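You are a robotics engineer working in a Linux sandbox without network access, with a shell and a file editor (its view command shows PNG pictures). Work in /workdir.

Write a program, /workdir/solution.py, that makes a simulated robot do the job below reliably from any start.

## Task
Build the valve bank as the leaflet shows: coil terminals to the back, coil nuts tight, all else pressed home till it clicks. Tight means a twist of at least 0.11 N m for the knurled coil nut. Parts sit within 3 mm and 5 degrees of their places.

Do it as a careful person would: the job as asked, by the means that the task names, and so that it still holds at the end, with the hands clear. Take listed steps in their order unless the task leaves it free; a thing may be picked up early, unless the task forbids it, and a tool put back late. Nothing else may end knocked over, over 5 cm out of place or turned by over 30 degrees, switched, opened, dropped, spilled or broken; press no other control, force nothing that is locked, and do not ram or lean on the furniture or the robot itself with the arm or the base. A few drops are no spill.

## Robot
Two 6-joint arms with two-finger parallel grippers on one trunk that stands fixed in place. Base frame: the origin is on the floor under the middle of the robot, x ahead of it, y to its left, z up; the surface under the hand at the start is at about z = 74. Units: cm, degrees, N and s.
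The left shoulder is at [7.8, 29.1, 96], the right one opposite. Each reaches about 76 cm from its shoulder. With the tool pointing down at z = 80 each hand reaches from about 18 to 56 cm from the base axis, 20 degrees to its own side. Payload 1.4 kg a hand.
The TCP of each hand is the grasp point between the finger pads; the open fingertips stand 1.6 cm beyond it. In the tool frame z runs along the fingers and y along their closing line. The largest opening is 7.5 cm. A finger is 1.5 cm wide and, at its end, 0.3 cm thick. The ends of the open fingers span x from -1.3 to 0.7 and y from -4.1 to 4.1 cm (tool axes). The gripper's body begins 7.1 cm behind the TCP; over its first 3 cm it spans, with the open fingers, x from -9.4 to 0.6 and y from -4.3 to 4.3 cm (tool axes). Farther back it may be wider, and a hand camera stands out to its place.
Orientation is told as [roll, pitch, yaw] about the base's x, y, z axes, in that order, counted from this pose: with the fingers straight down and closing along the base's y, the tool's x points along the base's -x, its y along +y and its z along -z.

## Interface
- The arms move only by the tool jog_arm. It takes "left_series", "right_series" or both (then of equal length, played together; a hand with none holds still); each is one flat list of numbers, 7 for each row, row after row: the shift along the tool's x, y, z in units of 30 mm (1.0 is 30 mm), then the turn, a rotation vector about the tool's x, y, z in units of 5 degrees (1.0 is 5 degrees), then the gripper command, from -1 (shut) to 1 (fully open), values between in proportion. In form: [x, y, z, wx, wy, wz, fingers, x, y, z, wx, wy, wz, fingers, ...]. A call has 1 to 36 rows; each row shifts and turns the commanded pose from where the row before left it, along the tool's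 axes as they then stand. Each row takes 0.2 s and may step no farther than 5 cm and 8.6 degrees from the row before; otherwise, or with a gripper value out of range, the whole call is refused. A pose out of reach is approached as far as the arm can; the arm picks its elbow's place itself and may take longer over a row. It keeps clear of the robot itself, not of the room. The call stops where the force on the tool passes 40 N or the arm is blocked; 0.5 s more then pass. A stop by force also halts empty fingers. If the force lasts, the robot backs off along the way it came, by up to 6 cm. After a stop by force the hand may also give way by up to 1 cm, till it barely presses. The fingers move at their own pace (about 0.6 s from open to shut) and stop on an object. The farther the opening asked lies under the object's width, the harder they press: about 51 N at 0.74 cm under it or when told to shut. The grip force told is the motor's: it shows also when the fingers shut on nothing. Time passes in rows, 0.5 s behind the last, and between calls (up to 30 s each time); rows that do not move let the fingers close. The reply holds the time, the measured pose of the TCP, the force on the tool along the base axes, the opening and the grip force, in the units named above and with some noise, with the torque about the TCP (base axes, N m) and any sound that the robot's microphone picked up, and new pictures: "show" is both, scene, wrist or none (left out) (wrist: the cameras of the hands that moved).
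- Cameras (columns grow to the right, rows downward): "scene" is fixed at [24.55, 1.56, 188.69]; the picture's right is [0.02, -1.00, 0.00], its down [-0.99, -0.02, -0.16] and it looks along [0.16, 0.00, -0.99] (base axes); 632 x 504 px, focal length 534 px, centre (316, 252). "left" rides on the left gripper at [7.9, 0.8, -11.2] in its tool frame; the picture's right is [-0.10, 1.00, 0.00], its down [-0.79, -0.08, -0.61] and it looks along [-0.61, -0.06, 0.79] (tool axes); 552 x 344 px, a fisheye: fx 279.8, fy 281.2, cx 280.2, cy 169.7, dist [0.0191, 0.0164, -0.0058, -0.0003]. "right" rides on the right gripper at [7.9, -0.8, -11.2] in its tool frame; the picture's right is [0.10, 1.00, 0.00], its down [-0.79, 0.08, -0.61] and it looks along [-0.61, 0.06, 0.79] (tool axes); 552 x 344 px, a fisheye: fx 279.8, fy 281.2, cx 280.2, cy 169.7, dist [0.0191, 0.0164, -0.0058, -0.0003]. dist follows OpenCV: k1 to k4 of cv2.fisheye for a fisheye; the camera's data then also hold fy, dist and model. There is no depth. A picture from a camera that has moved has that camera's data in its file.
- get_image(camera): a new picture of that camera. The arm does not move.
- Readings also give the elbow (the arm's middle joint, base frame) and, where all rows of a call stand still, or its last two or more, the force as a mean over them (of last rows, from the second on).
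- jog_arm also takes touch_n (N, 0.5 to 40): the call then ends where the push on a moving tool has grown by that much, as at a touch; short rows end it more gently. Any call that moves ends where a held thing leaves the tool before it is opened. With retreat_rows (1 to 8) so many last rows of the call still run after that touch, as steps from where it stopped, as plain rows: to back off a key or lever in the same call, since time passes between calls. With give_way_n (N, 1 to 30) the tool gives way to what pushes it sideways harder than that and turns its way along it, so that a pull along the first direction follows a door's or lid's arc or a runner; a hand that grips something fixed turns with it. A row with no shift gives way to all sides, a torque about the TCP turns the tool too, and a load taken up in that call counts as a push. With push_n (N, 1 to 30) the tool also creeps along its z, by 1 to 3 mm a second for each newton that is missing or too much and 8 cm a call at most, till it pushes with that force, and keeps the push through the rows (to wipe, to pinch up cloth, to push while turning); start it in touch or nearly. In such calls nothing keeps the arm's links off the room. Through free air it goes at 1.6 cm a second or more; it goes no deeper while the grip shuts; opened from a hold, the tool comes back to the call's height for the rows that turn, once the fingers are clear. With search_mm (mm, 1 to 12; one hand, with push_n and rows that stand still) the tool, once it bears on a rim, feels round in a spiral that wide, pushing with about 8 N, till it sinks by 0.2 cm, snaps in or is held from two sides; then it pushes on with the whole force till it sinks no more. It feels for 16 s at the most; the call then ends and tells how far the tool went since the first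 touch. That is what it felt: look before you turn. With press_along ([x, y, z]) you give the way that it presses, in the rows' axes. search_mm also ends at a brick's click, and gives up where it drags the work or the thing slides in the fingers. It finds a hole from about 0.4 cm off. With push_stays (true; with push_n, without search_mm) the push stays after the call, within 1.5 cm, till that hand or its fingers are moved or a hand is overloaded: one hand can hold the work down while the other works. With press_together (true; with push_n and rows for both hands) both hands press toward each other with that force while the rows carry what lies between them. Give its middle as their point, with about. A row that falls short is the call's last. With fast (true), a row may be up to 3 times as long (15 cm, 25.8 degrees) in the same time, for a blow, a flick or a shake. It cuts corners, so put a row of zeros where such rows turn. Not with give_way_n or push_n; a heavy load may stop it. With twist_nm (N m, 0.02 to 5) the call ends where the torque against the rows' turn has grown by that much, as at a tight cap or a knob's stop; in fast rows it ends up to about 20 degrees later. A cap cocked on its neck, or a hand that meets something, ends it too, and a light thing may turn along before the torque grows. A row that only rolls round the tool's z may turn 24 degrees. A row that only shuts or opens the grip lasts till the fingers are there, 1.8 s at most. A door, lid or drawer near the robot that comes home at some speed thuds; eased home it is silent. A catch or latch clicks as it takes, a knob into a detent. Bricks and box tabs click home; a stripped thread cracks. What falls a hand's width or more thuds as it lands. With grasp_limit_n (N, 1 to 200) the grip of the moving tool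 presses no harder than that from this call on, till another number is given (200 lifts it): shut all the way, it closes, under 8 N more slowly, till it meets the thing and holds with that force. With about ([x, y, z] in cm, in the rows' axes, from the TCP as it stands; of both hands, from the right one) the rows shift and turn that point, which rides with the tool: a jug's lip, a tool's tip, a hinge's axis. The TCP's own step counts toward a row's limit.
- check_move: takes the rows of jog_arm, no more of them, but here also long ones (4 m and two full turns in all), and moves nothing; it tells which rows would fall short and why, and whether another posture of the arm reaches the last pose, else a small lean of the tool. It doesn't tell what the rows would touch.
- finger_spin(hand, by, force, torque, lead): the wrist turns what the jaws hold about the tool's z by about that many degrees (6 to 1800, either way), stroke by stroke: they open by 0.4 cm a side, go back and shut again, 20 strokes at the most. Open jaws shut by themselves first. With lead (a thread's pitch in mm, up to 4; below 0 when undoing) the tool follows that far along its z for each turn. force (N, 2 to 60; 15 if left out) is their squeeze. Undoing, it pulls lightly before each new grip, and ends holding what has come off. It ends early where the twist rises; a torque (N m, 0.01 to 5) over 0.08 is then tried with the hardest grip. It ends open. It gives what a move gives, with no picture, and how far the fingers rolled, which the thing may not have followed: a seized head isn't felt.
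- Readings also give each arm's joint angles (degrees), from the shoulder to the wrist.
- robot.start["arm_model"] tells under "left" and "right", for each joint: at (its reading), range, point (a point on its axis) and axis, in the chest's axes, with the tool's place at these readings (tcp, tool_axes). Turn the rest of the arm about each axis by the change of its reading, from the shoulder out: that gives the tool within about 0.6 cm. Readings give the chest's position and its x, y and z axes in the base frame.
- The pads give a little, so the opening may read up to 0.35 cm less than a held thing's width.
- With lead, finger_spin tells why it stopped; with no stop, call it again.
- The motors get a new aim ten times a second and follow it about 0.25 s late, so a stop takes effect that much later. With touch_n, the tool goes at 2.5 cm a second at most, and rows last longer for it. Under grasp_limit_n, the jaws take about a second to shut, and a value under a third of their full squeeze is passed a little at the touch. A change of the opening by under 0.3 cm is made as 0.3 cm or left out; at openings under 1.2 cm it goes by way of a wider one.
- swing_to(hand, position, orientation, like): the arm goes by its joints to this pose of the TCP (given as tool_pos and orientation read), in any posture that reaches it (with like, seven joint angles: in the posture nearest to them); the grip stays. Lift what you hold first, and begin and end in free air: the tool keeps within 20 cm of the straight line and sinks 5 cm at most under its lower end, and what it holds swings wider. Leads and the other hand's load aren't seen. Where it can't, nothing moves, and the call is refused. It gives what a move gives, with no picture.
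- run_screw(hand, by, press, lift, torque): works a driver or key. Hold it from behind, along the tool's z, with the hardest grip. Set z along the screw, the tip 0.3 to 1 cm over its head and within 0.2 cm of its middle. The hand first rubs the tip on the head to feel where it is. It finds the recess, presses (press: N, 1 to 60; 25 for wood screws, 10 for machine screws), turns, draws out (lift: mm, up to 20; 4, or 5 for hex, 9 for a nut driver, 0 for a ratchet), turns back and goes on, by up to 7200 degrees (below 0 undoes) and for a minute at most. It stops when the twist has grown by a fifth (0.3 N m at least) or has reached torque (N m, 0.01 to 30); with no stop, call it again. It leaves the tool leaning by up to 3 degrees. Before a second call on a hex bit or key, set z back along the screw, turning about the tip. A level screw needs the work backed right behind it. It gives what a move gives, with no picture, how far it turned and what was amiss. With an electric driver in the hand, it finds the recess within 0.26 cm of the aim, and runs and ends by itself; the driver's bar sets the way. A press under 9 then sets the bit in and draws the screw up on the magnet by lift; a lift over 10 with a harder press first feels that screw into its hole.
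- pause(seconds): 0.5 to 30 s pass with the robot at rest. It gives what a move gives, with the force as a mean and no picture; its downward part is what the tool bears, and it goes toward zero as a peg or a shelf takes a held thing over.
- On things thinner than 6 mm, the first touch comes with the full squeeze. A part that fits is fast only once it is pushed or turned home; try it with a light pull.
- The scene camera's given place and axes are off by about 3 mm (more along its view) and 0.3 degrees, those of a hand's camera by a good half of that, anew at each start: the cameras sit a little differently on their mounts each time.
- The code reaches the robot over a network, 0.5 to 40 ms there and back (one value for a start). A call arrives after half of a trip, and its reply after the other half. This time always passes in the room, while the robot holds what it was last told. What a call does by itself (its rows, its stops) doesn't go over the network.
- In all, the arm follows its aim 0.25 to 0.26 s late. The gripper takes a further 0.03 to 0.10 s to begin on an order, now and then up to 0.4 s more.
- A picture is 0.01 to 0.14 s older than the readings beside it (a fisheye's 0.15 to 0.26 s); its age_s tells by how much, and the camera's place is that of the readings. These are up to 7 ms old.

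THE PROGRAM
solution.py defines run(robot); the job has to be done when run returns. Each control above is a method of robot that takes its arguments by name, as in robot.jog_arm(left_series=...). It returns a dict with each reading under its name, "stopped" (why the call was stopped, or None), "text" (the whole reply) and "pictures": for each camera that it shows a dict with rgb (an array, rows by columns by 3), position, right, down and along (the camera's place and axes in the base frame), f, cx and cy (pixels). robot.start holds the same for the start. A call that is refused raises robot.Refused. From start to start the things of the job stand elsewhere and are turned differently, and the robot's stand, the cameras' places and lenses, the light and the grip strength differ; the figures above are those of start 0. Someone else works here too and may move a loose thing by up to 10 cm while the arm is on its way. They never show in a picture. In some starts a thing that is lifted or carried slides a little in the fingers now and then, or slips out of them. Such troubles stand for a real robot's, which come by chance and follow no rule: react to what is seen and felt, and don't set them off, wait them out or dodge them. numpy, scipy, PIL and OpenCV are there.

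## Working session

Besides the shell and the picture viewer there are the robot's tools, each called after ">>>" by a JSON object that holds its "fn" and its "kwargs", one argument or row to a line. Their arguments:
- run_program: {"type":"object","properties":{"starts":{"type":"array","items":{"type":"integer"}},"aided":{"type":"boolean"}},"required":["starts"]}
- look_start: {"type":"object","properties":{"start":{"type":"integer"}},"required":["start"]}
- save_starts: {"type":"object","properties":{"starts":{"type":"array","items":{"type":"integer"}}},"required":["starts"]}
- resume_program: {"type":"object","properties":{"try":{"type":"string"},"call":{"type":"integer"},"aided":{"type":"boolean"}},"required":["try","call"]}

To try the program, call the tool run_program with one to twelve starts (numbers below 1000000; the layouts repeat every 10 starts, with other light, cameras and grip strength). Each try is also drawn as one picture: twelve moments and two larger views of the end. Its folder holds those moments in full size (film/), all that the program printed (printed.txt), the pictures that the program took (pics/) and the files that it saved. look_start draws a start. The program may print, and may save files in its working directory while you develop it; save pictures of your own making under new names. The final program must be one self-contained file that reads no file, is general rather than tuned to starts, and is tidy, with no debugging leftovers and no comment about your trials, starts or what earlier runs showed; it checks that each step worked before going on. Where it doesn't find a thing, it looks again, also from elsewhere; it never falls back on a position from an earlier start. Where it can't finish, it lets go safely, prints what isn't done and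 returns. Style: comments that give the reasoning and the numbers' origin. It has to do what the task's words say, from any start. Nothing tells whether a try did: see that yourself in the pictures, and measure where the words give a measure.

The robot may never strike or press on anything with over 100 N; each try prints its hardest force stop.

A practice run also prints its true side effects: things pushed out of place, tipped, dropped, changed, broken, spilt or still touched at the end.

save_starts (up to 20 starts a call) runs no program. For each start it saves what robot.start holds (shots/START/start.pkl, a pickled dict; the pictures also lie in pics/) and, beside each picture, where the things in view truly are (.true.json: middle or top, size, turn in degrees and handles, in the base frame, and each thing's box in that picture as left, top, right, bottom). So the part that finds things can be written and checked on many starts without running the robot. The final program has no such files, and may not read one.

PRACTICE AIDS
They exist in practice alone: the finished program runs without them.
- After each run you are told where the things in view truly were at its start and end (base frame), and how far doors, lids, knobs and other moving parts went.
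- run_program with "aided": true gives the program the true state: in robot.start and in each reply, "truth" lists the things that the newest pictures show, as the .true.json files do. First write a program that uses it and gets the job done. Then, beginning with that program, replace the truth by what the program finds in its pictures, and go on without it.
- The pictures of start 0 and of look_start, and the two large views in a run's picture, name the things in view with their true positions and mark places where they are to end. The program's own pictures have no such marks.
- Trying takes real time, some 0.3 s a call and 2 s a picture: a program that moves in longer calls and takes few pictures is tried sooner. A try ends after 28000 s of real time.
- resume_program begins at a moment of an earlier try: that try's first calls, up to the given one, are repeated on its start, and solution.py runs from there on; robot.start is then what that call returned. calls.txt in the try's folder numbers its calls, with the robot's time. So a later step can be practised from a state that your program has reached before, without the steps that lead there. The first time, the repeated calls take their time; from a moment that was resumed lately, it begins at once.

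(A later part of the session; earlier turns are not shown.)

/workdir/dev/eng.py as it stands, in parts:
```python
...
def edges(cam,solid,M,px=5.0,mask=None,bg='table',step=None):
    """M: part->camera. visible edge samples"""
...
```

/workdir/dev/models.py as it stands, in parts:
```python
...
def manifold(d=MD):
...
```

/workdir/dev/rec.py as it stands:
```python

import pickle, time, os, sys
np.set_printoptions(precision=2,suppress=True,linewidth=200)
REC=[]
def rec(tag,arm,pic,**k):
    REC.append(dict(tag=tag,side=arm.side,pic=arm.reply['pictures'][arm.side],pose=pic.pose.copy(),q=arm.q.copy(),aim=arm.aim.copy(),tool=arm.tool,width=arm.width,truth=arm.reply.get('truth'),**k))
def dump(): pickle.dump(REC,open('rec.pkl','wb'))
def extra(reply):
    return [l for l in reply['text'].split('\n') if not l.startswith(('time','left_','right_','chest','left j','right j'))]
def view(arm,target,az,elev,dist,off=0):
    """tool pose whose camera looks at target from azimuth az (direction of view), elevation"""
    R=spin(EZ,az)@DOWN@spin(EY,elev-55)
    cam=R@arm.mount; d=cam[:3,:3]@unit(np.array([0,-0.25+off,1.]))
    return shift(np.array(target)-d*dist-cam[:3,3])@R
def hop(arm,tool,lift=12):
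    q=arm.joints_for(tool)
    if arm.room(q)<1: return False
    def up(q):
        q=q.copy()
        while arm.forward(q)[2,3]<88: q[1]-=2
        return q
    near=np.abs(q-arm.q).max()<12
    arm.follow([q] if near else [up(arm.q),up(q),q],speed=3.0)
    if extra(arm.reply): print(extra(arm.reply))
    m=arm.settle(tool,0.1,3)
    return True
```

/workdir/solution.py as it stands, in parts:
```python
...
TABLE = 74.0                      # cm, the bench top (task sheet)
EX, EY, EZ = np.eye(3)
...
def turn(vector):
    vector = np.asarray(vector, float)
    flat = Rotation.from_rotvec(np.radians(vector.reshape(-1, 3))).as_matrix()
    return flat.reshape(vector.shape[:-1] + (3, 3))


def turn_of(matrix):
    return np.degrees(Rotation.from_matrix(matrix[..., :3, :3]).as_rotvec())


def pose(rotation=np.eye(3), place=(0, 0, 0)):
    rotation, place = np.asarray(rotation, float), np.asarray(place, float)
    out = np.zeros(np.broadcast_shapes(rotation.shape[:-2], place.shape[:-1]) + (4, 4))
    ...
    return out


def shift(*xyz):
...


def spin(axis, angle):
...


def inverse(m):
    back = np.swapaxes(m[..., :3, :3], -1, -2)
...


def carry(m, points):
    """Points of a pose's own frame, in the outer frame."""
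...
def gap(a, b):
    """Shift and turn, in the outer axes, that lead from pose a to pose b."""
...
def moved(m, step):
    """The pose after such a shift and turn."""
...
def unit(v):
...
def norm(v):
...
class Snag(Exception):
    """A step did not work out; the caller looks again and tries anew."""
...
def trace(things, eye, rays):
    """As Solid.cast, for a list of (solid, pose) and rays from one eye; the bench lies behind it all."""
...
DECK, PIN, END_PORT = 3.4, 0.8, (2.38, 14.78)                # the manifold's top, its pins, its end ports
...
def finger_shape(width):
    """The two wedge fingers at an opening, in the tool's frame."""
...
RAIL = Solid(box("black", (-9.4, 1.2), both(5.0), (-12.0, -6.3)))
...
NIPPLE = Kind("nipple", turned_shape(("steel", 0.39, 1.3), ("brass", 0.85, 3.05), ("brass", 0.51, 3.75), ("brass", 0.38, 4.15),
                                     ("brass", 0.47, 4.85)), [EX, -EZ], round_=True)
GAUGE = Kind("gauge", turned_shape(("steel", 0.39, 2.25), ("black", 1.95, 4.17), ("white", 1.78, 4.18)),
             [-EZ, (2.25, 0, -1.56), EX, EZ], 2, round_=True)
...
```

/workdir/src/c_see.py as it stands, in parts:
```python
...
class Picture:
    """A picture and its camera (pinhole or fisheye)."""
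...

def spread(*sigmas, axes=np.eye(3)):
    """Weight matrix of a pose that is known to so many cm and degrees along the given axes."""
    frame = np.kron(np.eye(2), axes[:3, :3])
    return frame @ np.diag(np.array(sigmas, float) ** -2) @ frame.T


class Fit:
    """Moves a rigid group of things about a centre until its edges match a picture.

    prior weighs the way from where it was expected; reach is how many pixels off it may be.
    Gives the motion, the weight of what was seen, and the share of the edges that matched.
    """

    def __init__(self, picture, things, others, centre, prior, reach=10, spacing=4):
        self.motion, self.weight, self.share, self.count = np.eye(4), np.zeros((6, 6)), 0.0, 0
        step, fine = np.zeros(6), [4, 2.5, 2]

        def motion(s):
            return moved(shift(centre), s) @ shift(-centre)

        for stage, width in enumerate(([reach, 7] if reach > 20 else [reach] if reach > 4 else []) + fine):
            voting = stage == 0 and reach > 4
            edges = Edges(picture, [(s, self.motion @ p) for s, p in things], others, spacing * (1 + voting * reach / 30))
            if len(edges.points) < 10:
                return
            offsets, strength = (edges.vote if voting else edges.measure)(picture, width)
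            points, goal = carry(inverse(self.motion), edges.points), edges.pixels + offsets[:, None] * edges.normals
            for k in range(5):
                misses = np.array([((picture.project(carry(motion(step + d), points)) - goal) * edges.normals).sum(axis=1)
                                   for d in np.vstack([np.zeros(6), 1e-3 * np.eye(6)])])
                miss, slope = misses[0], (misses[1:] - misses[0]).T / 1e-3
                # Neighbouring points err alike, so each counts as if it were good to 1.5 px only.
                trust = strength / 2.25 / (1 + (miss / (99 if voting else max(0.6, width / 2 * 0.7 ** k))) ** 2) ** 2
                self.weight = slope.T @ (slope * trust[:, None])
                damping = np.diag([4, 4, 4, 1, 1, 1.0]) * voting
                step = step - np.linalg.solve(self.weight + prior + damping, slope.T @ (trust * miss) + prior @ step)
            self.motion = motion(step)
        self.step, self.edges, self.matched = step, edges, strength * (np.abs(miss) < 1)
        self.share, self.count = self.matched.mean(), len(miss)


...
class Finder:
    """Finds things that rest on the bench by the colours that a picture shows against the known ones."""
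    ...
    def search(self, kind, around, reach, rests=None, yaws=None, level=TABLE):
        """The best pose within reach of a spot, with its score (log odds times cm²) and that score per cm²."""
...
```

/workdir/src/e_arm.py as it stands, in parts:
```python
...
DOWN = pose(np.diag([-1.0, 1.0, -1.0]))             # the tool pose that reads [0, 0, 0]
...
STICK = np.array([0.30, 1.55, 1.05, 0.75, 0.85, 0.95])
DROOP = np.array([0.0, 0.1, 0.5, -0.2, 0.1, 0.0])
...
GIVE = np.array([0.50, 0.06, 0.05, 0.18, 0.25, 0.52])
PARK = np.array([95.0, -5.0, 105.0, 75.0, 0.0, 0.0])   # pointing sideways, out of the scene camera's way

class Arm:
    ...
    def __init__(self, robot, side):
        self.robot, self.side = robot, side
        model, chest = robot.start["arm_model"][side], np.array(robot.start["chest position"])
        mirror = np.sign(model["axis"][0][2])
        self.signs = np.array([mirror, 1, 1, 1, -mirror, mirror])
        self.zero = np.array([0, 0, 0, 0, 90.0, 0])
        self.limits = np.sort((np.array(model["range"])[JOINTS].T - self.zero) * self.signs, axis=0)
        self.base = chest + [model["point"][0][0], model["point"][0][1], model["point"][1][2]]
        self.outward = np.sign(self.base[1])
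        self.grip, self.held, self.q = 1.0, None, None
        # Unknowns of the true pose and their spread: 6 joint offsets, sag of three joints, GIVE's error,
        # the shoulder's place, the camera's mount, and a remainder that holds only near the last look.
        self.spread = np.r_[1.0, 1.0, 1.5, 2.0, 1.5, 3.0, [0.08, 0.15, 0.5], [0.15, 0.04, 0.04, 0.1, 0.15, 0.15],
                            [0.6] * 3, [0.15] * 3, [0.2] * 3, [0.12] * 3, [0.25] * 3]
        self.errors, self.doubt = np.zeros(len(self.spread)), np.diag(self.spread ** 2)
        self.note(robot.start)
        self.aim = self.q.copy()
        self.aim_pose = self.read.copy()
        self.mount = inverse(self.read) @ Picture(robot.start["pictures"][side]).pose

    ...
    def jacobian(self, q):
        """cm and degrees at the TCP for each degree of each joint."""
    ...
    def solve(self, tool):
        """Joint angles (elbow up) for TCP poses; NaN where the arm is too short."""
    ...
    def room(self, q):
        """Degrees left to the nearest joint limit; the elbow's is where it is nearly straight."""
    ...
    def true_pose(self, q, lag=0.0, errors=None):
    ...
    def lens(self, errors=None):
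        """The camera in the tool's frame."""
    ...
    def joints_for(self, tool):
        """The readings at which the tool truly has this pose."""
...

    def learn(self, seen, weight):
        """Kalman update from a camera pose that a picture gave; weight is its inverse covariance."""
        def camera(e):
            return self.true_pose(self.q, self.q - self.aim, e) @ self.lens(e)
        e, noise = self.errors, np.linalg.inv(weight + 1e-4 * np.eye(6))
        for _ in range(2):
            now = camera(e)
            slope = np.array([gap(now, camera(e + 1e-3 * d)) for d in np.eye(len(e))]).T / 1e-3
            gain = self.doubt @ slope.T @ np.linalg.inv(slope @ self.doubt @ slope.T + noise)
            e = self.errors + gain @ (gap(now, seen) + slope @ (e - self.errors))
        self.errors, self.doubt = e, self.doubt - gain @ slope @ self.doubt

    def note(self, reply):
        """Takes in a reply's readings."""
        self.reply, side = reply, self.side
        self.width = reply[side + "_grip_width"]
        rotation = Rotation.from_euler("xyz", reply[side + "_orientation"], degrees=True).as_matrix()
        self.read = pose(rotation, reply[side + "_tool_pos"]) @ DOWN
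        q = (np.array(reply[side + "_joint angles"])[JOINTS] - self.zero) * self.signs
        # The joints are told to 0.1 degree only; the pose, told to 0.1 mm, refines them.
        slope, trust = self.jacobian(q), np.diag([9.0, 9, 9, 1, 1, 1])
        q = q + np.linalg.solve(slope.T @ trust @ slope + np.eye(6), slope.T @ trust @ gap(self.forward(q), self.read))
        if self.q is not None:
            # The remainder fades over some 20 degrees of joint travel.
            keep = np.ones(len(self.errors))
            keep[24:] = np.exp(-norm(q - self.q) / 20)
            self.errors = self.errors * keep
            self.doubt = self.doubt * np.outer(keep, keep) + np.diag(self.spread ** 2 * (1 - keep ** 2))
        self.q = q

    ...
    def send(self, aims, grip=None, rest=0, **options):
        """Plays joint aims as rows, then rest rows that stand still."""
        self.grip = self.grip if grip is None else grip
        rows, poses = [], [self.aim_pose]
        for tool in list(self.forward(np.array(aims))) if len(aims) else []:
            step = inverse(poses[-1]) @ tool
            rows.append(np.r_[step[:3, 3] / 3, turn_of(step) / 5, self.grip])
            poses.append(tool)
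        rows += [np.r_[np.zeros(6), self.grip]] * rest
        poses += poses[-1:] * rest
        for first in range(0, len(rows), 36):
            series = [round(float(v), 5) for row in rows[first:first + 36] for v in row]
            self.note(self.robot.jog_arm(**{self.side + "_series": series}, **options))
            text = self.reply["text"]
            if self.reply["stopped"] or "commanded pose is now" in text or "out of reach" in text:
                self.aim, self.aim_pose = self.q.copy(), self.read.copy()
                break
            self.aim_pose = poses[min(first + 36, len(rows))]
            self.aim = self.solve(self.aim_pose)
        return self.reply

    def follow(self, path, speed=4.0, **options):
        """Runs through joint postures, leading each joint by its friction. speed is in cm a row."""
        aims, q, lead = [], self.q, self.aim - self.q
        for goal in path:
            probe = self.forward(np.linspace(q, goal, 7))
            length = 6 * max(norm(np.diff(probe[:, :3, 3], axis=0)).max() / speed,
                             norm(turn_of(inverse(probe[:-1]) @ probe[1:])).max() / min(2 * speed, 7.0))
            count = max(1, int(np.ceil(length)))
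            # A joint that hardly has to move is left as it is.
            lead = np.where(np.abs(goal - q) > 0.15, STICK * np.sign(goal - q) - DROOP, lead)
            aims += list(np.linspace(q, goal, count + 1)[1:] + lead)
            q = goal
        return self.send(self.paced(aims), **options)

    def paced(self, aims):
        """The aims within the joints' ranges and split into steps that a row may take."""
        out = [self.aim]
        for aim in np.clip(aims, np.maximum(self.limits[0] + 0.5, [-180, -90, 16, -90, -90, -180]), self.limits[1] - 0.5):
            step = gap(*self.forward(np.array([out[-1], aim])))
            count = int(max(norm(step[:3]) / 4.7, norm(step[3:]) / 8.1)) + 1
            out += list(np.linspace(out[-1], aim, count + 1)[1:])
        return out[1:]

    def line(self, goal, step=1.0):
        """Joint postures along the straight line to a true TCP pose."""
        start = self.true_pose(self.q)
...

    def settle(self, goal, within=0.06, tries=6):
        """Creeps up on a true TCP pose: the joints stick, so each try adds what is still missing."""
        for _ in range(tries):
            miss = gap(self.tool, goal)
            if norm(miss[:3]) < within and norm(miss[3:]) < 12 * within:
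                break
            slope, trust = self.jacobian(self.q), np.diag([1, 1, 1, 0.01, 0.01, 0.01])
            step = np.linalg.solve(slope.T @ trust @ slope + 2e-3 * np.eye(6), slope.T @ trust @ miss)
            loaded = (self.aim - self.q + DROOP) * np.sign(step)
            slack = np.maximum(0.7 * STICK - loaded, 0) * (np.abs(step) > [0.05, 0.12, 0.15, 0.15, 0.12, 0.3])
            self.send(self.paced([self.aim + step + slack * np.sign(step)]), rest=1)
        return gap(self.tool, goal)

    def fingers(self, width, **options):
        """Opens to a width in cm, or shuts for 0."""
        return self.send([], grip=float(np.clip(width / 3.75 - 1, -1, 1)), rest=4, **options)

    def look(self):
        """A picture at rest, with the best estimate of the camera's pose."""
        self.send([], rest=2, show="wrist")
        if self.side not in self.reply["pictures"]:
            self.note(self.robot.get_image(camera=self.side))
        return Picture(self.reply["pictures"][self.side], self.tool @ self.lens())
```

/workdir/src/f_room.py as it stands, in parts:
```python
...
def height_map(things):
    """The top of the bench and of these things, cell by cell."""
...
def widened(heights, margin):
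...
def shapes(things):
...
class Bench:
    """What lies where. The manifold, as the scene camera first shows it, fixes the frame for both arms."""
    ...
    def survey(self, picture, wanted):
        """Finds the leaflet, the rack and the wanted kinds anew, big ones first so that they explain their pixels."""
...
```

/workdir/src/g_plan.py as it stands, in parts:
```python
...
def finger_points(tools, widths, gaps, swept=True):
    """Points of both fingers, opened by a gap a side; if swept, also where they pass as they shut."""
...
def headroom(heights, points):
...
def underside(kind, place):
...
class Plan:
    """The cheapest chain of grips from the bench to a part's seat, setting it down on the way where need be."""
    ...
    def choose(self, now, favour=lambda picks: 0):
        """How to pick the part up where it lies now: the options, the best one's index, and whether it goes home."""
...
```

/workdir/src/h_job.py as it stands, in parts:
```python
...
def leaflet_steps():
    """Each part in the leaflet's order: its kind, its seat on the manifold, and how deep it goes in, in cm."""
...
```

```bash
cd /workdir; python3 - <<'E'
s=open('src/c_see.py').read()
s=s.replace('''    prior weighs the way from where it was expected; reach is how many pixels off it may be.''','''    prior weighs the way from where it was expected; reach is how many pixels off the first guess may be.''')
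s=s.replace('''    def __init__(self, picture, things, others, centre, prior, reach=10, spacing=4):
        self.motion, self.weight, self.share, self.count = np.eye(4), np.zeros((6, 6)), 0.0, 0
        step, fine = np.zeros(6), [4, 2.5, 2]

        def motion(s):
            return moved(shift(centre), s) @ shift(-centre)

''','''    def __init__(self, picture, things, others, centre, prior, reach=10, spacing=4, guess=(0, 0, 0)):
        def motion(s):
            return moved(shift(centre), s) @ shift(-centre)

        step, fine = np.r_[guess, 0.0, 0, 0], [4, 2.5, 2]
        self.motion, self.weight, self.share, self.count = motion(step), np.zeros((6, 6)), 0.0, 0
''')
s=s.replace('''def spread(*sigmas, axes=np.eye(3)):
    """Weight matrix of a pose that is known to so many cm and degrees along the given axes."""
    frame = np.kron(np.eye(2), axes[:3, :3])
    return frame @ np.diag(np.array(sigmas, float) ** -2) @ frame.T''','''def spread(*sigmas, axes=np.eye(3)):
    """Covariance of a pose that is known to so many cm and degrees along the given axes."""
    frame = np.kron(np.eye(2), axes[:3, :3])
    return frame @ np.diag(np.square(sigmas)) @ frame.T''')
s=s.replace("    prior weighs the way from where it was expected;","    doubt is the covariance of that motion;").replace("centre, prior, reach=10","centre, doubt, reach=10").replace("step, fine = np.r_[guess, 0.0, 0, 0], [4, 2.5, 2]","step, prior, fine = np.r_[guess, 0.0, 0, 0], np.linalg.inv(doubt), [4, 2.5, 2]")
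open('src/c_see.py','w').write(s)

s=open('src/e_arm.py').read()
a=s.index("    def learn("); b=s.index("    def note(")
s=s[:a]+'''    def observe(self, picture, things, others, centre, slack, guess=(0, 0, 0), carried=False, least=0.35):
        """Fits things in a picture, and shares what is amiss between the arm's unknowns and their own slack.

        This is a Kalman update. It gives the fit, whose motion then leads to the things' true poses, or None.
        """
        tool = self.tool

        def seen(e):
            now = self.true_pose(self.q, self.q - self.aim, e)
            motion = picture.pose @ inverse(now @ self.lens(e)) @ (now @ inverse(tool) if carried else np.eye(4))
            return gap(shift(centre), motion @ shift(centre))

        picture.pose = tool @ self.lens()
        slope = np.array([seen(self.errors + 1e-3 * d) for d in np.eye(len(self.errors))]).T / 1e-3
        doubt = slope @ self.doubt @ slope.T + slack
        reach = np.clip(2.5 * np.sqrt(np.trace(doubt[:3, :3])) * picture.focal[0] / norm(centre - picture.pose[:3, 3]), 5, 44)
        size = max(solid.radius for solid, _ in things)
        fit = Fit(picture, things, others, centre, doubt, 7 if np.any(guess) else reach, np.clip(size, 2, 5), guess)
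        print('      obs',len(things),round(size,1),'reach',round(reach),'share',round(fit.share,2),fit.count,getattr(fit,'step',None)); self.fits.append(fit) #DEBUG
        if fit.share < least or fit.count < 20:
            return None
        gain = self.doubt @ slope.T @ np.linalg.inv(doubt)
        self.errors = self.errors + gain @ fit.step
        self.doubt = self.doubt - gain @ (doubt - np.linalg.inv(np.linalg.inv(doubt) + fit.weight)) @ gain.T
        before, picture.pose = picture.pose, self.tool @ self.lens()
        fit.motion = picture.pose @ inverse(before) @ fit.motion
        return fit

'''+s[b:]
s=s.replace('''        self.grip, self.held, self.q = 1.0, None, None
''','''        self.grip, self.q, self.fits = 1.0, None, []
        self.edges = np.array([-STICK, STICK]) - DROOP          # how far the aim must lead to move a joint either way
''')
s=s.replace("lead = np.where(np.abs(goal - q) > 0.15, STICK * np.sign(goal - q) - DROOP, lead)","lead = np.where(np.abs(goal - q) > 0.15, self.lead(goal - q), lead)")
s=s.replace('''            aims += list(np.linspace(q, goal, count + 1)[1:] + lead)
            q = goal
        return self.send(self.paced(aims), **options)
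''','''            aims += list(np.linspace(q, goal, count + 1)[1:] + lead)
            q, way = goal, goal - q
        self.send(self.paced(aims), **options)
        if not self.halted:
            # Friction changes along the way; half of what a joint now lags is taken for the new rule.
            self.update_edges(way * (np.abs(way) > 0.15), 0.5)

    def lead(self, way):
        return np.where(way > 0, self.edges[1], self.edges[0])

    def update_edges(self, way, share):
        for edge, side in zip(self.edges, (-1, 1)):
            lag = np.clip(self.aim - self.q, *np.sort([side * STICK * 0.4 - DROOP, side * (STICK * 1.5 + 0.2) - DROOP], axis=0))
            edge += share * (lag - edge) * (way * side > 0)
''')
s=s.replace('''            if self.reply["stopped"] or "commanded pose is now" in text or "out of reach" in text:
''','''            self.halted = bool(self.reply["stopped"]) or "commanded pose is now" in text or "out of reach" in text
            self.heard += [line for line in text.splitlines() if line.startswith(("sound", "heard"))]
            if extra(self.reply): print('   !!',extra(self.reply)) #DEBUG
            if self.halted:
''')
s=s.replace("self.grip, self.q, self.fits = 1.0, None, []","self.grip, self.q, self.fits, self.heard, self.halted = 1.0, None, [], [], False")
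a=s.index("    def settle("); b=s.index("    def fingers(")
s=s[:a]+'''    def slope_at(self, point):
        """As jacobian, for a point that rides with the tool."""
        slope = self.jacobian(self.q)
        slope[:3] += np.radians(np.cross(slope[3:].T, self.tool[:3, :3] @ point)).T
        return slope

    def settle(self, goal, point, within, along=EZ, tries=6):
        """Trims the joints till a point that rides with the tool is at its place, but for a little along one way.

        Each joint that is stirred adds its own stick-slip, so the set with the least expected miss is moved.
        """
        along = np.outer(unit(along), unit(along))
        trust = np.diag([0, 0, 0, 1, 1, 1]) / (25 * within) ** 2
        trust[:3, :3] = (np.eye(3) - along) / within ** 2 + along / max(0.15, within) ** 2
        for k in range(tries + 1):
            miss, slope = gap(self.tool @ shift(point), goal @ shift(point)), self.slope_at(point)
            print('      settle',miss,round(miss@trust@miss,1),self.aim-self.q) #DEBUG
            if miss @ trust @ miss < 2 or k == tries:
                break
            best = miss @ trust @ miss, None
            for used in np.array(list(itertools.product((0, 1), repeat=6)))[1:]:
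                some = slope * used
                stiff = some.T @ trust @ some
                step = np.linalg.solve(stiff + 0.05 * np.eye(6), some.T @ trust @ miss)
                left = miss - some @ step
                cost = left @ trust @ left + np.diag(stiff) @ (JERK * (1 + 0.5 * (step * (self.aim - self.q + DROOP) < 0))) ** 2
                if cost < best[0]:
                    best = cost, step
            if best[1] is None:
                break
            step = best[1]
            self.send(self.paced([np.where(step != 0, self.q + step + self.lead(step), self.aim)]), rest=1)
            self.update_edges(step, 0.8)
        return miss

    def sink(self, depth, stride=0.25, firm=0.55):
        """Goes on straight down by up to depth cm; tells if it met something, that is, fell so far behind its aim."""
        start = self.tool[2, 3]
        for k in range(1, int((depth + firm) / stride) + 2):
            slope = self.jacobian(self.q)
            step = np.linalg.solve(slope.T @ slope + 1e-3 * np.eye(6), slope.T @ [0, 0, -stride, 0, 0, 0])
            self.send(self.paced([self.aim + step]))
            gone = start - self.tool[2, 3]
            print('      sink',round(k*stride,2),round(gone,2),self.reply[self.side+'_ft_force'],self.aim-self.q) #DEBUG
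            if self.halted or k * stride - gone > firm or gone > depth:
                break
        return gone <= depth

    def relax(self):
        """Takes the aim back to where no joint is moved by it, so that nothing jumps when the hand lets go."""
        middle = self.edges.mean(axis=0)
        self.send(self.paced([self.q + middle + np.clip(self.aim - self.q - middle, -0.5 * STICK, 0.5 * STICK)]))

    def pressing(self, force, point):
        """The aim that pushes a point that rides with the tool down with so many N."""
        torque = -force * np.degrees(self.slope_at(point)[2]) / 100
        return self.q + np.degrees(torque / SPRING) + np.where(np.abs(torque) > 0.05, self.lead(torque), 0)

'''+s[b:]
s=s.replace('''PARK = np''','''JERK = np.array([0.06, 0.16, 0.13, 0.07, 0.07, 0.1])     # degrees by which a small step of each joint scatters
SPRING = np.array([80.0, 80, 80, 11, 10, 7])              # N m per radian that the aim leads, from the force readings
PARK = np''')
s=s.replace('''        if self.side not in self.reply["pictures"]:
            self.note(self.robot.get_image(camera=self.side))
        return Picture(self.reply["pictures"][self.side], self.tool @ self.lens())''','''        pictures = self.reply["pictures"] or self.robot.get_image(camera=self.side)["pictures"]
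        # Even at rest, the play in the joints lets the remainder drift a little from look to look.
        self.doubt[24:, 24:] += np.diag((0.15 * self.spread[24:]) ** 2)
        picture = Picture(pictures[self.side], self.tool @ self.lens())
        self.fits=[]; REC.append(dict(tag=TAG[0],t=self.reply['time'],side=self.side,pic=pictures[self.side],pose=picture.pose,tool=self.tool,q=self.q,aim=self.aim,width=self.width,truth=self.reply.get('truth'),fits=self.fits,errors=self.errors)); print('    look',len(REC)-1,TAG[0],self.reply['time']) #DEBUG
        return picture''')
open('src/e_arm.py','w').write(s)

s=open('src/h_job.py').read()
s+='''

LOOSE = spread(0.3, 0.3, 0.02, 0.2, 0.2, 6)             # how far a part at rest may be from where it is thought
SEATED = spread(0.05, 0.05, 0.02, 0.2, 0.2, 0.7)
EXACT = spread(0.01, 0.01, 0.01, 0.03, 0.03, 0.03)


def resting(kind, place, level):
    """The pose at rest on this level that is nearest to a measured one."""
    down = -place[2, :3]
    if kind.round:
        place = place @ spin(EZ, np.degrees(np.arctan2(down[1], down[0])))
    rest = kind.rests[np.argmax(-kind.downs @ place[2, :3])]
    twist = place[:3, :3] @ rest[:3, :3].T
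    yaw = np.degrees(np.arctan2(twist[1, 0] - twist[0, 1], twist[0, 0] + twist[1, 1]))
    return shift(*carry(place, kind.solid.middle)[:2], level) @ spin(EZ, yaw) @ rest


class Hand(Arm):
    """An arm that knows the bench and what it holds."""

    def __init__(self, robot, side):
        super().__init__(robot, side)
        self.bench, self.thing, self.held, self.calibrated = None, None, None, False

    def own_shapes(self):
        """What of the hand and its load can hide things from its camera."""
        load = [(self.thing.kind.solid, self.tool @ self.held)] if self.thing else []
        return [(finger_shape(self.width), self.tool), (RAIL, self.tool)] + load

    # -- going about

    def travel(self, goal, opening=None, margin=1.6):
        """Goes up, over and down to a tool pose or posture, as low over the bench as is safe."""
        things = self.bench.things(self.thing) if self.bench else []
        heights = widened(height_map(things), margin + 0.4) + margin
        points = np.vstack([HAND_BODY, *finger_points(np.eye(4), np.array([self.width, opening or self.width]), 0.0)]
                           + ([carry(self.held, self.thing.kind.solid.points[::5])] if self.thing else []))

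        def above(q):
            tool = self.true_pose(q)
            ups = shift(np.outer(np.arange(0, 0.99 - min(headroom(heights, carry(tool, points)), 0)), EZ)) @ tool
            column = self.joints_for(ups)[1:]
            return np.vstack([q, column[np.cumprod(self.room(column) > -2).astype(bool)]])

        up, down = above(self.q), above(goal if goal.ndim == 1 else self.joints_for(goal))[::-1]
        over = np.linspace(up[-1], down[0], int(np.abs(down[0] - up[-1]).max() / 4) + 2)
        # Where the straight way in the joints is too low, the shoulder lifts the whole arm over it.
        lifts = np.arange(0, 70, 1.5)
        low = headroom(heights, carry(self.true_pose(over[:, None] - lifts[:, None] * np.eye(6)[1]), points)) < -0.3
        need = (low * (lifts + 1.5)).max(axis=1)
        over[:, 1] -= np.minimum(np.maximum.accumulate(need), np.maximum.accumulate(need[::-1])[::-1])
        grip = self.grip if opening is None else opening / 3.75 - 1
        if len(up) > 1:
            self.follow(up[1::2] if len(up) % 2 == 0 else up[2::2], 2.0)
        if not self.halted or len(up) == 1:
            self.follow(np.vstack([over, down[1:]]), 3.5, grip=grip)
        if self.halted:
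            raise Snag("the arm was stopped on its way")

    def park(self):
        goal = PARK * [self.outward, 1, 1, 1, 1, 1]
        if np.abs(self.q - goal).max() > 6:
            self.travel(goal, margin=3.0)

    def calibrate(self):
        """Looks at its own fingers and at the manifold from three sides, which fixes most of the arm's unknowns."""
        centre = self.bench.manifold.pose[:3, 3] + [-3, 10 * self.outward, 0]
        facing = np.degrees(np.arctan2(*(centre - self.base)[1::-1]))
        for height, yaw, lean in ((15, 0, 10), (12, 45, 25), (12, -45, 20)):
            self.travel(shift(centre + height * EZ) @ spin(EZ, facing + yaw) @ DOWN @ spin(EY, lean), 7.5, 3.0)
            picture = self.look()
            self.observe(picture, self.own_shapes()[:1], self.own_shapes()[1:], self.tool[:3, 3], 9 * EXACT, carried=True)
            self.calibrated |= self.see_bank(picture)
        if not self.calibrated:
            raise Snag("the hand camera does not find the manifold")

    # -- looking

    def see_bank(self, picture):
        bench = self.bench
        others = shapes(bench.things(bench.manifold, self.thing)) + self.own_shapes()
        # The fit turns about the piece of the manifold that is nearest to the hand.
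        centre = carry(bench.manifold.pose, [0, np.clip(carry(inverse(bench.manifold.pose), self.tool[:3, 3])[1], -15, 15), DECK])
        return self.observe(picture, shapes([bench.manifold]), others, centre, EXACT, least=0.45) is not None

    def see_seated(self, picture, thing):
        fit = self.observe(picture, shapes([thing]), shapes(self.bench.things(thing, self.thing)) + self.own_shapes(), thing.middle, SEATED)
        return thing.pose if fit is None else fit.motion @ thing.pose

    def see_loose(self, picture, thing, reach):
        """Finds a part anew within reach of where it was; tells whether it is there."""
        kind, others = thing.kind, shapes(self.bench.things(thing)) + self.own_shapes()
        level, place, guess = underside(kind, thing.pose), thing.pose, np.zeros(3)
        if reach:
            _, match, place = Finder(picture, others, self.bench.covers).search(kind, thing.middle, reach, level=level)
            guess = (carry(place, kind.solid.middle) - thing.middle) * [1, 1, 0]
            print('      find',kind.name,round(match,2),guess,np.argmax(-kind.downs@place[2,:3])) #DEBUG
            # A part that lies about where it was thought serves as a landmark for the arm.
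            if norm(guess) < 1.2:
                place = shift(-guess) @ place
            else:
                guess = guess * 1e-6
            if match < 0.2:
                return False
        fit = self.observe(picture, [(kind.solid, place)], others, carry(place, kind.solid.middle), LOOSE, guess)
        if fit is not None:
            thing.pose = resting(kind, fit.motion @ place, level)
        return fit is not None

    def see_held(self, picture, slack):
        """Measures how the part lies in the fingers; slack is told in the bench's axes."""
        solid, place = self.thing.kind.solid, self.tool @ self.held
        others = shapes(self.bench.things(self.thing)) + self.own_shapes()[:2]
        # The pads leave it free only to slide along them and to turn about the closing line.
        pads = spread(9, 0.04, 9, 0.5, 20, 0.5 if self.width > 1 else 5, axes=self.tool)
        fit = Fit(picture, [(solid, place)], others, carry(self.tool, self.pinch), np.linalg.inv(np.linalg.inv(slack) + np.linalg.inv(pads)), 8, 2)
        print('      held',round(fit.share,2),fit.count,getattr(fit,'step',None)); self.fits.append(fit) #DEBUG
        if fit.share > 0.3:
            self.held = inverse(self.tool) @ fit.motion @ place
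        return fit.share > 0.3

    # -- picking up and setting down

    def grasp(self, thing, tool_in_part, point, width, gap_):
        """From above the part: goes down round it, looks once more, shuts, and measures the hold."""
        kind = thing.kind
        level, offset = underside(kind, thing.pose), inverse(thing.pose) @ tool_in_part
        pinch = carry(inverse(tool_in_part), point)
        self.follow(self.line(shift(0, 0, 2.5) @ tool_in_part), 2.0, grip=min((width + 2 * gap_) / 3.75 - 1, 1))
        self.settle(shift(0, 0, 2.5) @ tool_in_part, pinch, 0.15, tries=2)
        before = thing.middle
        if not self.see_loose(self.look(), thing, 0):
            raise Snag("the part is not where it was")
        goal = shift(thing.middle - before) @ tool_in_part
        self.follow(self.line(shift(0, 0, 0.5) @ goal), 1.0)
        self.settle(shift(0, 0, 0.5) @ goal, pinch, 0.1, tries=2)
        air = finger_points(goal, np.array([width]), gap_, False)[..., 2].min() - level
        touched = False
        if air < 0.45:
            touched = self.sink(self.tool[2, 3] - goal[2, 3] + air + 0.7)
            low = finger_points(self.tool, np.array([self.width]), 0.0, False)[..., 2].min()
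            print('      touch',touched,round(low-level,2)) #DEBUG
            self.relax()
        else:
            self.follow(self.line(goal), 1.0)
        self.fingers(0)
        print('    grasp',kind.name,'width',self.width,width,self.reply[self.side+'_finger_force'],gap(self.tool,goal)) #DEBUG
        if not width - 0.5 < self.width < width + 0.45:
            self.fingers(width + 2 * gap_)
            raise Snag("the fingers missed the part")
        held = inverse(shift(0, 0, level - low if touched else 0) @ self.tool) @ thing.pose
        # Shutting squares the part to the pads and centres it between them.
        centre, closing = carry(held @ inverse(thing.pose), point + thing.middle - before), (held @ offset)[:3, 1]
        self.thing, self.pinch = thing, centre * [1, 0, 1]
        self.held = pose(turn(np.degrees(np.cross(closing, EY))), self.pinch) @ shift(-centre) @ held
        self.see_held(self.look(), spread(0.3, 0.3, 0.04 if touched else 0.15, 1.5, 1.5, 5))

    def let_go(self, gap_):
        self.relax()
        self.fingers(self.width + 0.1 + 2 * gap_)
        self.thing = None

    def set_down(self, place, gap_):
        thing = self.thing
        self.travel(shift(0, 0, 1.5) @ place @ inverse(self.held))
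        self.see_held(self.look(), spread(0.08, 0.08, 0.3, 3, 3, 3))
        goal = shift(0, 0, 0.4) @ place @ inverse(self.held)
        self.follow(self.line(goal), 1.0)
        self.sink(self.tool[2, 3] - goal[2, 3] + 1.2)
        thing.pose = resting(thing.kind, self.tool @ self.held, TABLE)
        self.let_go(gap_)
'''
open('src/h_job.py','w').write(s)
s=open('dev/rec.py').read()
a=s.index("def rec("); b=s.index("def dump"); c=s.index("def view(")
open('dev/rec.py','w').write(s[:a]+"TAG=['']\n"+s[b:c].replace("pickle.dump(REC,","pickle.dump([{**r,'fits':[dict(pixels=f.edges.pixels,matched=f.matched,share=f.share) for f in r.get('fits',[]) if hasattr(f,'edges')]} for r in REC],"))
E
cat > dev/e8.py <<'E'
def truth(robot,name,near):
    r=robot.get_image(camera='scene'); T=r.get('truth'); T=T['things'] if isinstance(T,dict) else T
    c=[x for x in T if name in x['name']]
    x=min(c,key=lambda x:norm(np.array(x['centre'])-near)) if c else None
    return x and (x['centre'],x['yaw'],x['tilt'])
def fetch(robot,B,hands,th,seat,support):
    P=Plan(B,hands,th,seat,support)
    while True:
        hand=None
        for k in range(4):
            def favour(p): return 0 if hand is None else 1.5*(p.arm!=hands.index(hand))+np.minimum(norm(turn_of(inverse(hand.tool)@p.tool))/20,2)
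            pk,b,home=P.choose(th.pose,favour); a,g=pk.arm[b],pk.grip[b]; tool=pk.tool[b]
            if hand is hands[a] and norm(turn_of(inverse(hand.tool)@tool))<20: break
            hand=hands[a]; hands[1-a].park()
            if not hand.calibrated: hand.calibrate()
            hand.travel(shift(0,0,4.5)@tool,7.5); TAG[0]='pick '+th.kind.name
            pic=hand.look()
            if norm(th.middle-B.manifold.middle)<25: hand.see_bank(pic)
            print('   seen',hand.see_loose(pic,th,2.0))
        hand.grasp(th,tool,carry(pk.places[pk.place[b]],P.grips.points[g]),P.grips.widths[g],pk.gap[b])
        if home:
            e=P.ends.best(a,g); return hand,P.ends.tool[e],P.ends.gap[e]
        e=P.stops.best(a,g,P.onward); want=P.stops.tool[e]@hand.held; TAG[0]='put'
        hand.set_down(resting(th.kind,want,TABLE) if th.kind.round else P.stops.places[P.stops.place[e]],P.stops.gap[e])
def insert(robot,B,hand,th,seat,depth,tool,host):
    TAG[0]='insert '+th.kind.name
    if th.kind.round:
        m=inverse(seat)@tool@hand.held; seat=seat@spin(EZ,np.degrees(np.arctan2(m[1,0]-m[0,1],m[0,0]+m[1,1])))
    hand.travel(shift(0,0,depth+1.3)@seat@inverse(hand.held))
    for h in (0.3,0.25):
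        pic=hand.look(); hand.see_bank(pic)
        aim=hand.see_seated(pic,host)@inverse(host.pose)@seat if host else seat
        hand.see_held(pic,spread(0.05,0.05,0.3,2,2,2)); tip=hand.held[:3,3]
        way=hand.slope_at(tip)[:3,1]; goal=shift(depth*EZ+way/way[2]*h)@aim@inverse(hand.held)
        if h==0.3: hand.follow(hand.line(goal),1.0)
        hand.settle(goal,tip,0.035,way)
    z=lambda:(hand.tool@hand.held)[2,3]-aim[2,3]
    print('   before entry',z(),depth)
    step=np.eye(6)[1]*(z()-depth+0.3)/-way[2]
    hand.send(hand.paced([np.where(step!=0,hand.q+step+hand.lead(step),hand.aim)]),rest=1)
    print('   after j2',z(),gap(hand.tool@hand.held,aim))
    hand.sink(z()+0.2); print('   sunk',z(),gap(hand.tool@hand.held,aim))
    pic=hand.look()
    return aim,z
def push(hand,z,forces=(5,10,15,20,25,30)):
    for F in forces:
        hand.send(hand.paced([hand.pressing(F,hand.held[:3,3])]),rest=1); print('   push',F,round(z(),2),hand.reply[hand.side+'_ft_force'],hand.aim-hand.q,hand.width)
        if any('click' in l for l in extra(hand.reply)) or hand.halted: break
    hand.look()
def begin(robot):
    hands=[Hand(robot,s) for s in ('left','right')]
    for h in hands: h.follow([PARK*[h.outward,1,1,1,1,1]])
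    pic=Picture(robot.get_image(camera='scene')['pictures']['scene']); B=Bench(pic); B.survey(pic,[s[0] for s in leaflet_steps()])
    for h in hands: h.bench=B
    return hands,B
def one(robot,B,hands,kind,seat,depth,host=None):
    seat=B.manifold.pose@seat; th=min([t for t in B.loose if t.kind is kind],key=lambda t:norm(t.middle-[40,0,0]))
    print('=====',kind.name)
    hand,tool,gap_=fetch(robot,B,hands,th,seat,seat[2,3]+(depth if kind in (STOPPER,SILENCER,NIPPLE,GAUGE) else 0))
    aim,z=insert(robot,B,hand,th,seat,depth,tool,host)
    return hand,th,seat,aim,z,gap_
def finish(robot,B,hand,th,seat,gap_):
    hand.let_go(gap_); B.loose.remove(th); th.pose=seat; B.built.append(th)
    hand.follow(hand.line(shift(0,0,3.5)@hand.tool),1.5); hand.fingers(6); TAG[0]='after'; pic=hand.look(); hand.see_bank(pic); print('   seated',gap(seat,hand.see_seated(pic,th)))
    T=hand.reply.get('truth'); T=T['things'] if isinstance(T,dict) else T
    print('   truth',[(x['name'],x['centre'],x['yaw'],x['tilt']) for x in T or [] if norm(np.array(x['centre'])-th.middle)<2.5])
def run(robot):
    try:
        hands,B=begin(robot); S=leaflet_steps()
        hand,v,seat,aim,z,g=one(robot,B,hands,*S[0]); push(hand,z); finish(robot,B,hand,v,seat,g)
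        hand,th,seat,aim,z,g=one(robot,B,hands,*S[5],v); push(hand,z); finish(robot,B,hand,th,seat,g)
    finally: dump()
E
cat > dev/mk.sh <<'E'
#!/bin/bash
cd /workdir; cat src/*.py dev/rec.py "$@" > solution.py; python3 -m py_compile solution.py
E
chmod +x dev/mk.sh; dev/mk.sh dev/e8.py
```

```text
(no output)
```

>>> {"fn": "run_program", "kwargs": {
  "starts": [0],
  "aided": true
}}

```text
start 0: the program crashed; ended at 7 s after 3 calls; force stops 0; side effects: none; picture: runs/008_start0/film.png
truly, at the start (base frame, cm): plug-on coil middle [54.5, 43.7, 75.3], turned -101.0 degrees; plug-on coil middle [45.0, 22.2, 75.3], turned -78.0 degrees; plug-on coil middle [60.7, 27.3, 75.3], turned -62.0 degrees; plug-on coil middle [64.7, 11.2, 75.3], turned -83.0 degrees; blue bank valve middle [48.6, 28.3, 77.0], turned -121.0 degrees; green bank valve middle [33.7, 29.9, 75.1], turned -97.0 degrees; yellow bank valve middle [63.0, 2.0, 75.1], turned 174.0 degrees; orange bank valve middle [72.4, 33.0, 75.1], turned 80.0 degrees; knurled coil nut middle [37.4, -34.8, 74.6], turned -1.0 degrees; knurled coil nut middle [27.3, -31.9, 74.6], turned -37.0 degrees; knurled coil nut middle [59.4, -18.8, 74.6], turned 147.0 degrees; knurled coil nut middle [42.9, -46.8, 74.6], turned -130.0 degrees; blanking plate middle [43.7, 40.4, 74.9], turned 51.0 degrees; port stopper middle [39.0, -30.4, 74.6], turned -105.0 degrees; port stopper middle [62.7, -32.1, 74.6], turned 152.0 degrees; push-in gauge middle [33.8, -27.3, 76.1], turned 105.0 degrees
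truly, at the end (base frame, cm): plug-on coil middle [54.5, 43.7, 75.3], turned -101.0 degrees; plug-on coil middle [45.0, 22.2, 75.3], turned -78.0 degrees; plug-on coil middle [60.7, 27.3, 75.3], turned -62.0 degrees; plug-on coil middle [64.7, 11.2, 75.3], turned -83.0 degrees; blue bank valve middle [48.6, 28.3, 77.0], turned -121.0 degrees; green bank valve middle [33.7, 29.9, 75.1], turned -97.0 degrees; yellow bank valve middle [63.0, 2.0, 75.1], turned 174.0 degrees; orange bank valve middle [72.4, 33.0, 75.1], turned 80.0 degrees; knurled coil nut middle [37.4, -34.8, 74.6], turned -1.0 degrees; knurled coil nut middle [27.3, -31.9, 74.6], turned -37.0 degrees; knurled coil nut middle [59.4, -18.8, 74.6], turned 147.0 degrees; knurled coil nut middle [42.9, -46.8, 74.6], turned -130.0 degrees; blanking plate middle [43.7, 40.4, 74.9], turned 51.0 degrees; port stopper middle [39.0, -30.4, 74.6], turned -105.0 degrees; port stopper middle [62.7, -32.1, 74.6], turned 152.0 degrees; push-in gauge middle [33.8, -27.3, 76.1], turned 105.0 degrees
===== blue valve
solution.py:828: RuntimeWarning: invalid value encountered in cast
  index = np.clip((points[..., :2] - CORNER) / CELL + 0.5, 0, np.array(CELLS) - 1).astype(int)
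Traceback (most recent call last):
  File "solution.py", line 1396, in run
    hand,v,seat,aim,z,g=one(robot,B,hands,*S[0]); push(hand,z); finish(robot,B,hand,v,seat,g)
                        ~~~^^^^^^^^^^^^^^^^^^^^^
  File "solution.py", line 1385, in one
    hand,tool,gap_=fetch(robot,B,hands,th,seat,seat[2,3]+(depth if kind in (STOPPER,SILENCER,NIPPLE,GAUGE) else 0))
                   ~~~~~^^^^^^^^^^^^^^^^^^^^^^^^^^^^^^^^^^^^^^^^^^^^^^^^^^^^^^^^^^^^^^^^^^^^^^^^^^^^^^^^^^^^^^^^^^^
  File "solution.py", line 1341, in fetch
    if not hand.calibrated: hand.calibrate()
                            ~~~~~~~~~~~~~~^^
  File "solution.py", line 1217, in calibrate
    self.travel(shift(centre + height * EZ) @ spin(EZ, facing + yaw) @ DOWN @ spin(EY, lean), 7.5, 3.0)
    ~~~~~~~~~~~^^^^^^^^^^^^^^^^^^^^^^^^^^^^^^^^^^^^^^^^^^^^^^^^^^^^^^^^^^^^^^^^^^^^^^^^^^^^^^^^^^^^^^^^
  File "solution.py", line 1192, in travel
    up, down = above(self.q), above(goal if goal.ndim == 1 else self.joints_for(goal))[::-1]
                              ~~~~~^^^^^^^^^^^^^^^^^^^^^^^^^^^^^^^^^^^^^^^^^^^^^^^^^^^
  File "solution.py", line 1188, in above
    ups = shift(np.outer(np.arange(0, 0.99 - min(headroom(heights, carry(tool, points)), 0)), EZ)) @ tool
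                                                 ~~~~~~~~^^^^^^^^^^^^^^^^^^^^^^^^^^^^^^
  File "solution.py", line 984, in headroom
    return (points[..., 2] - heights[cells(points)]).min(axis=-1)
                             ~~~~~~~^^^^^^^^^^^^^^^
IndexError: index -9223372036854775808 is out of bounds for axis 0 with size 550
```

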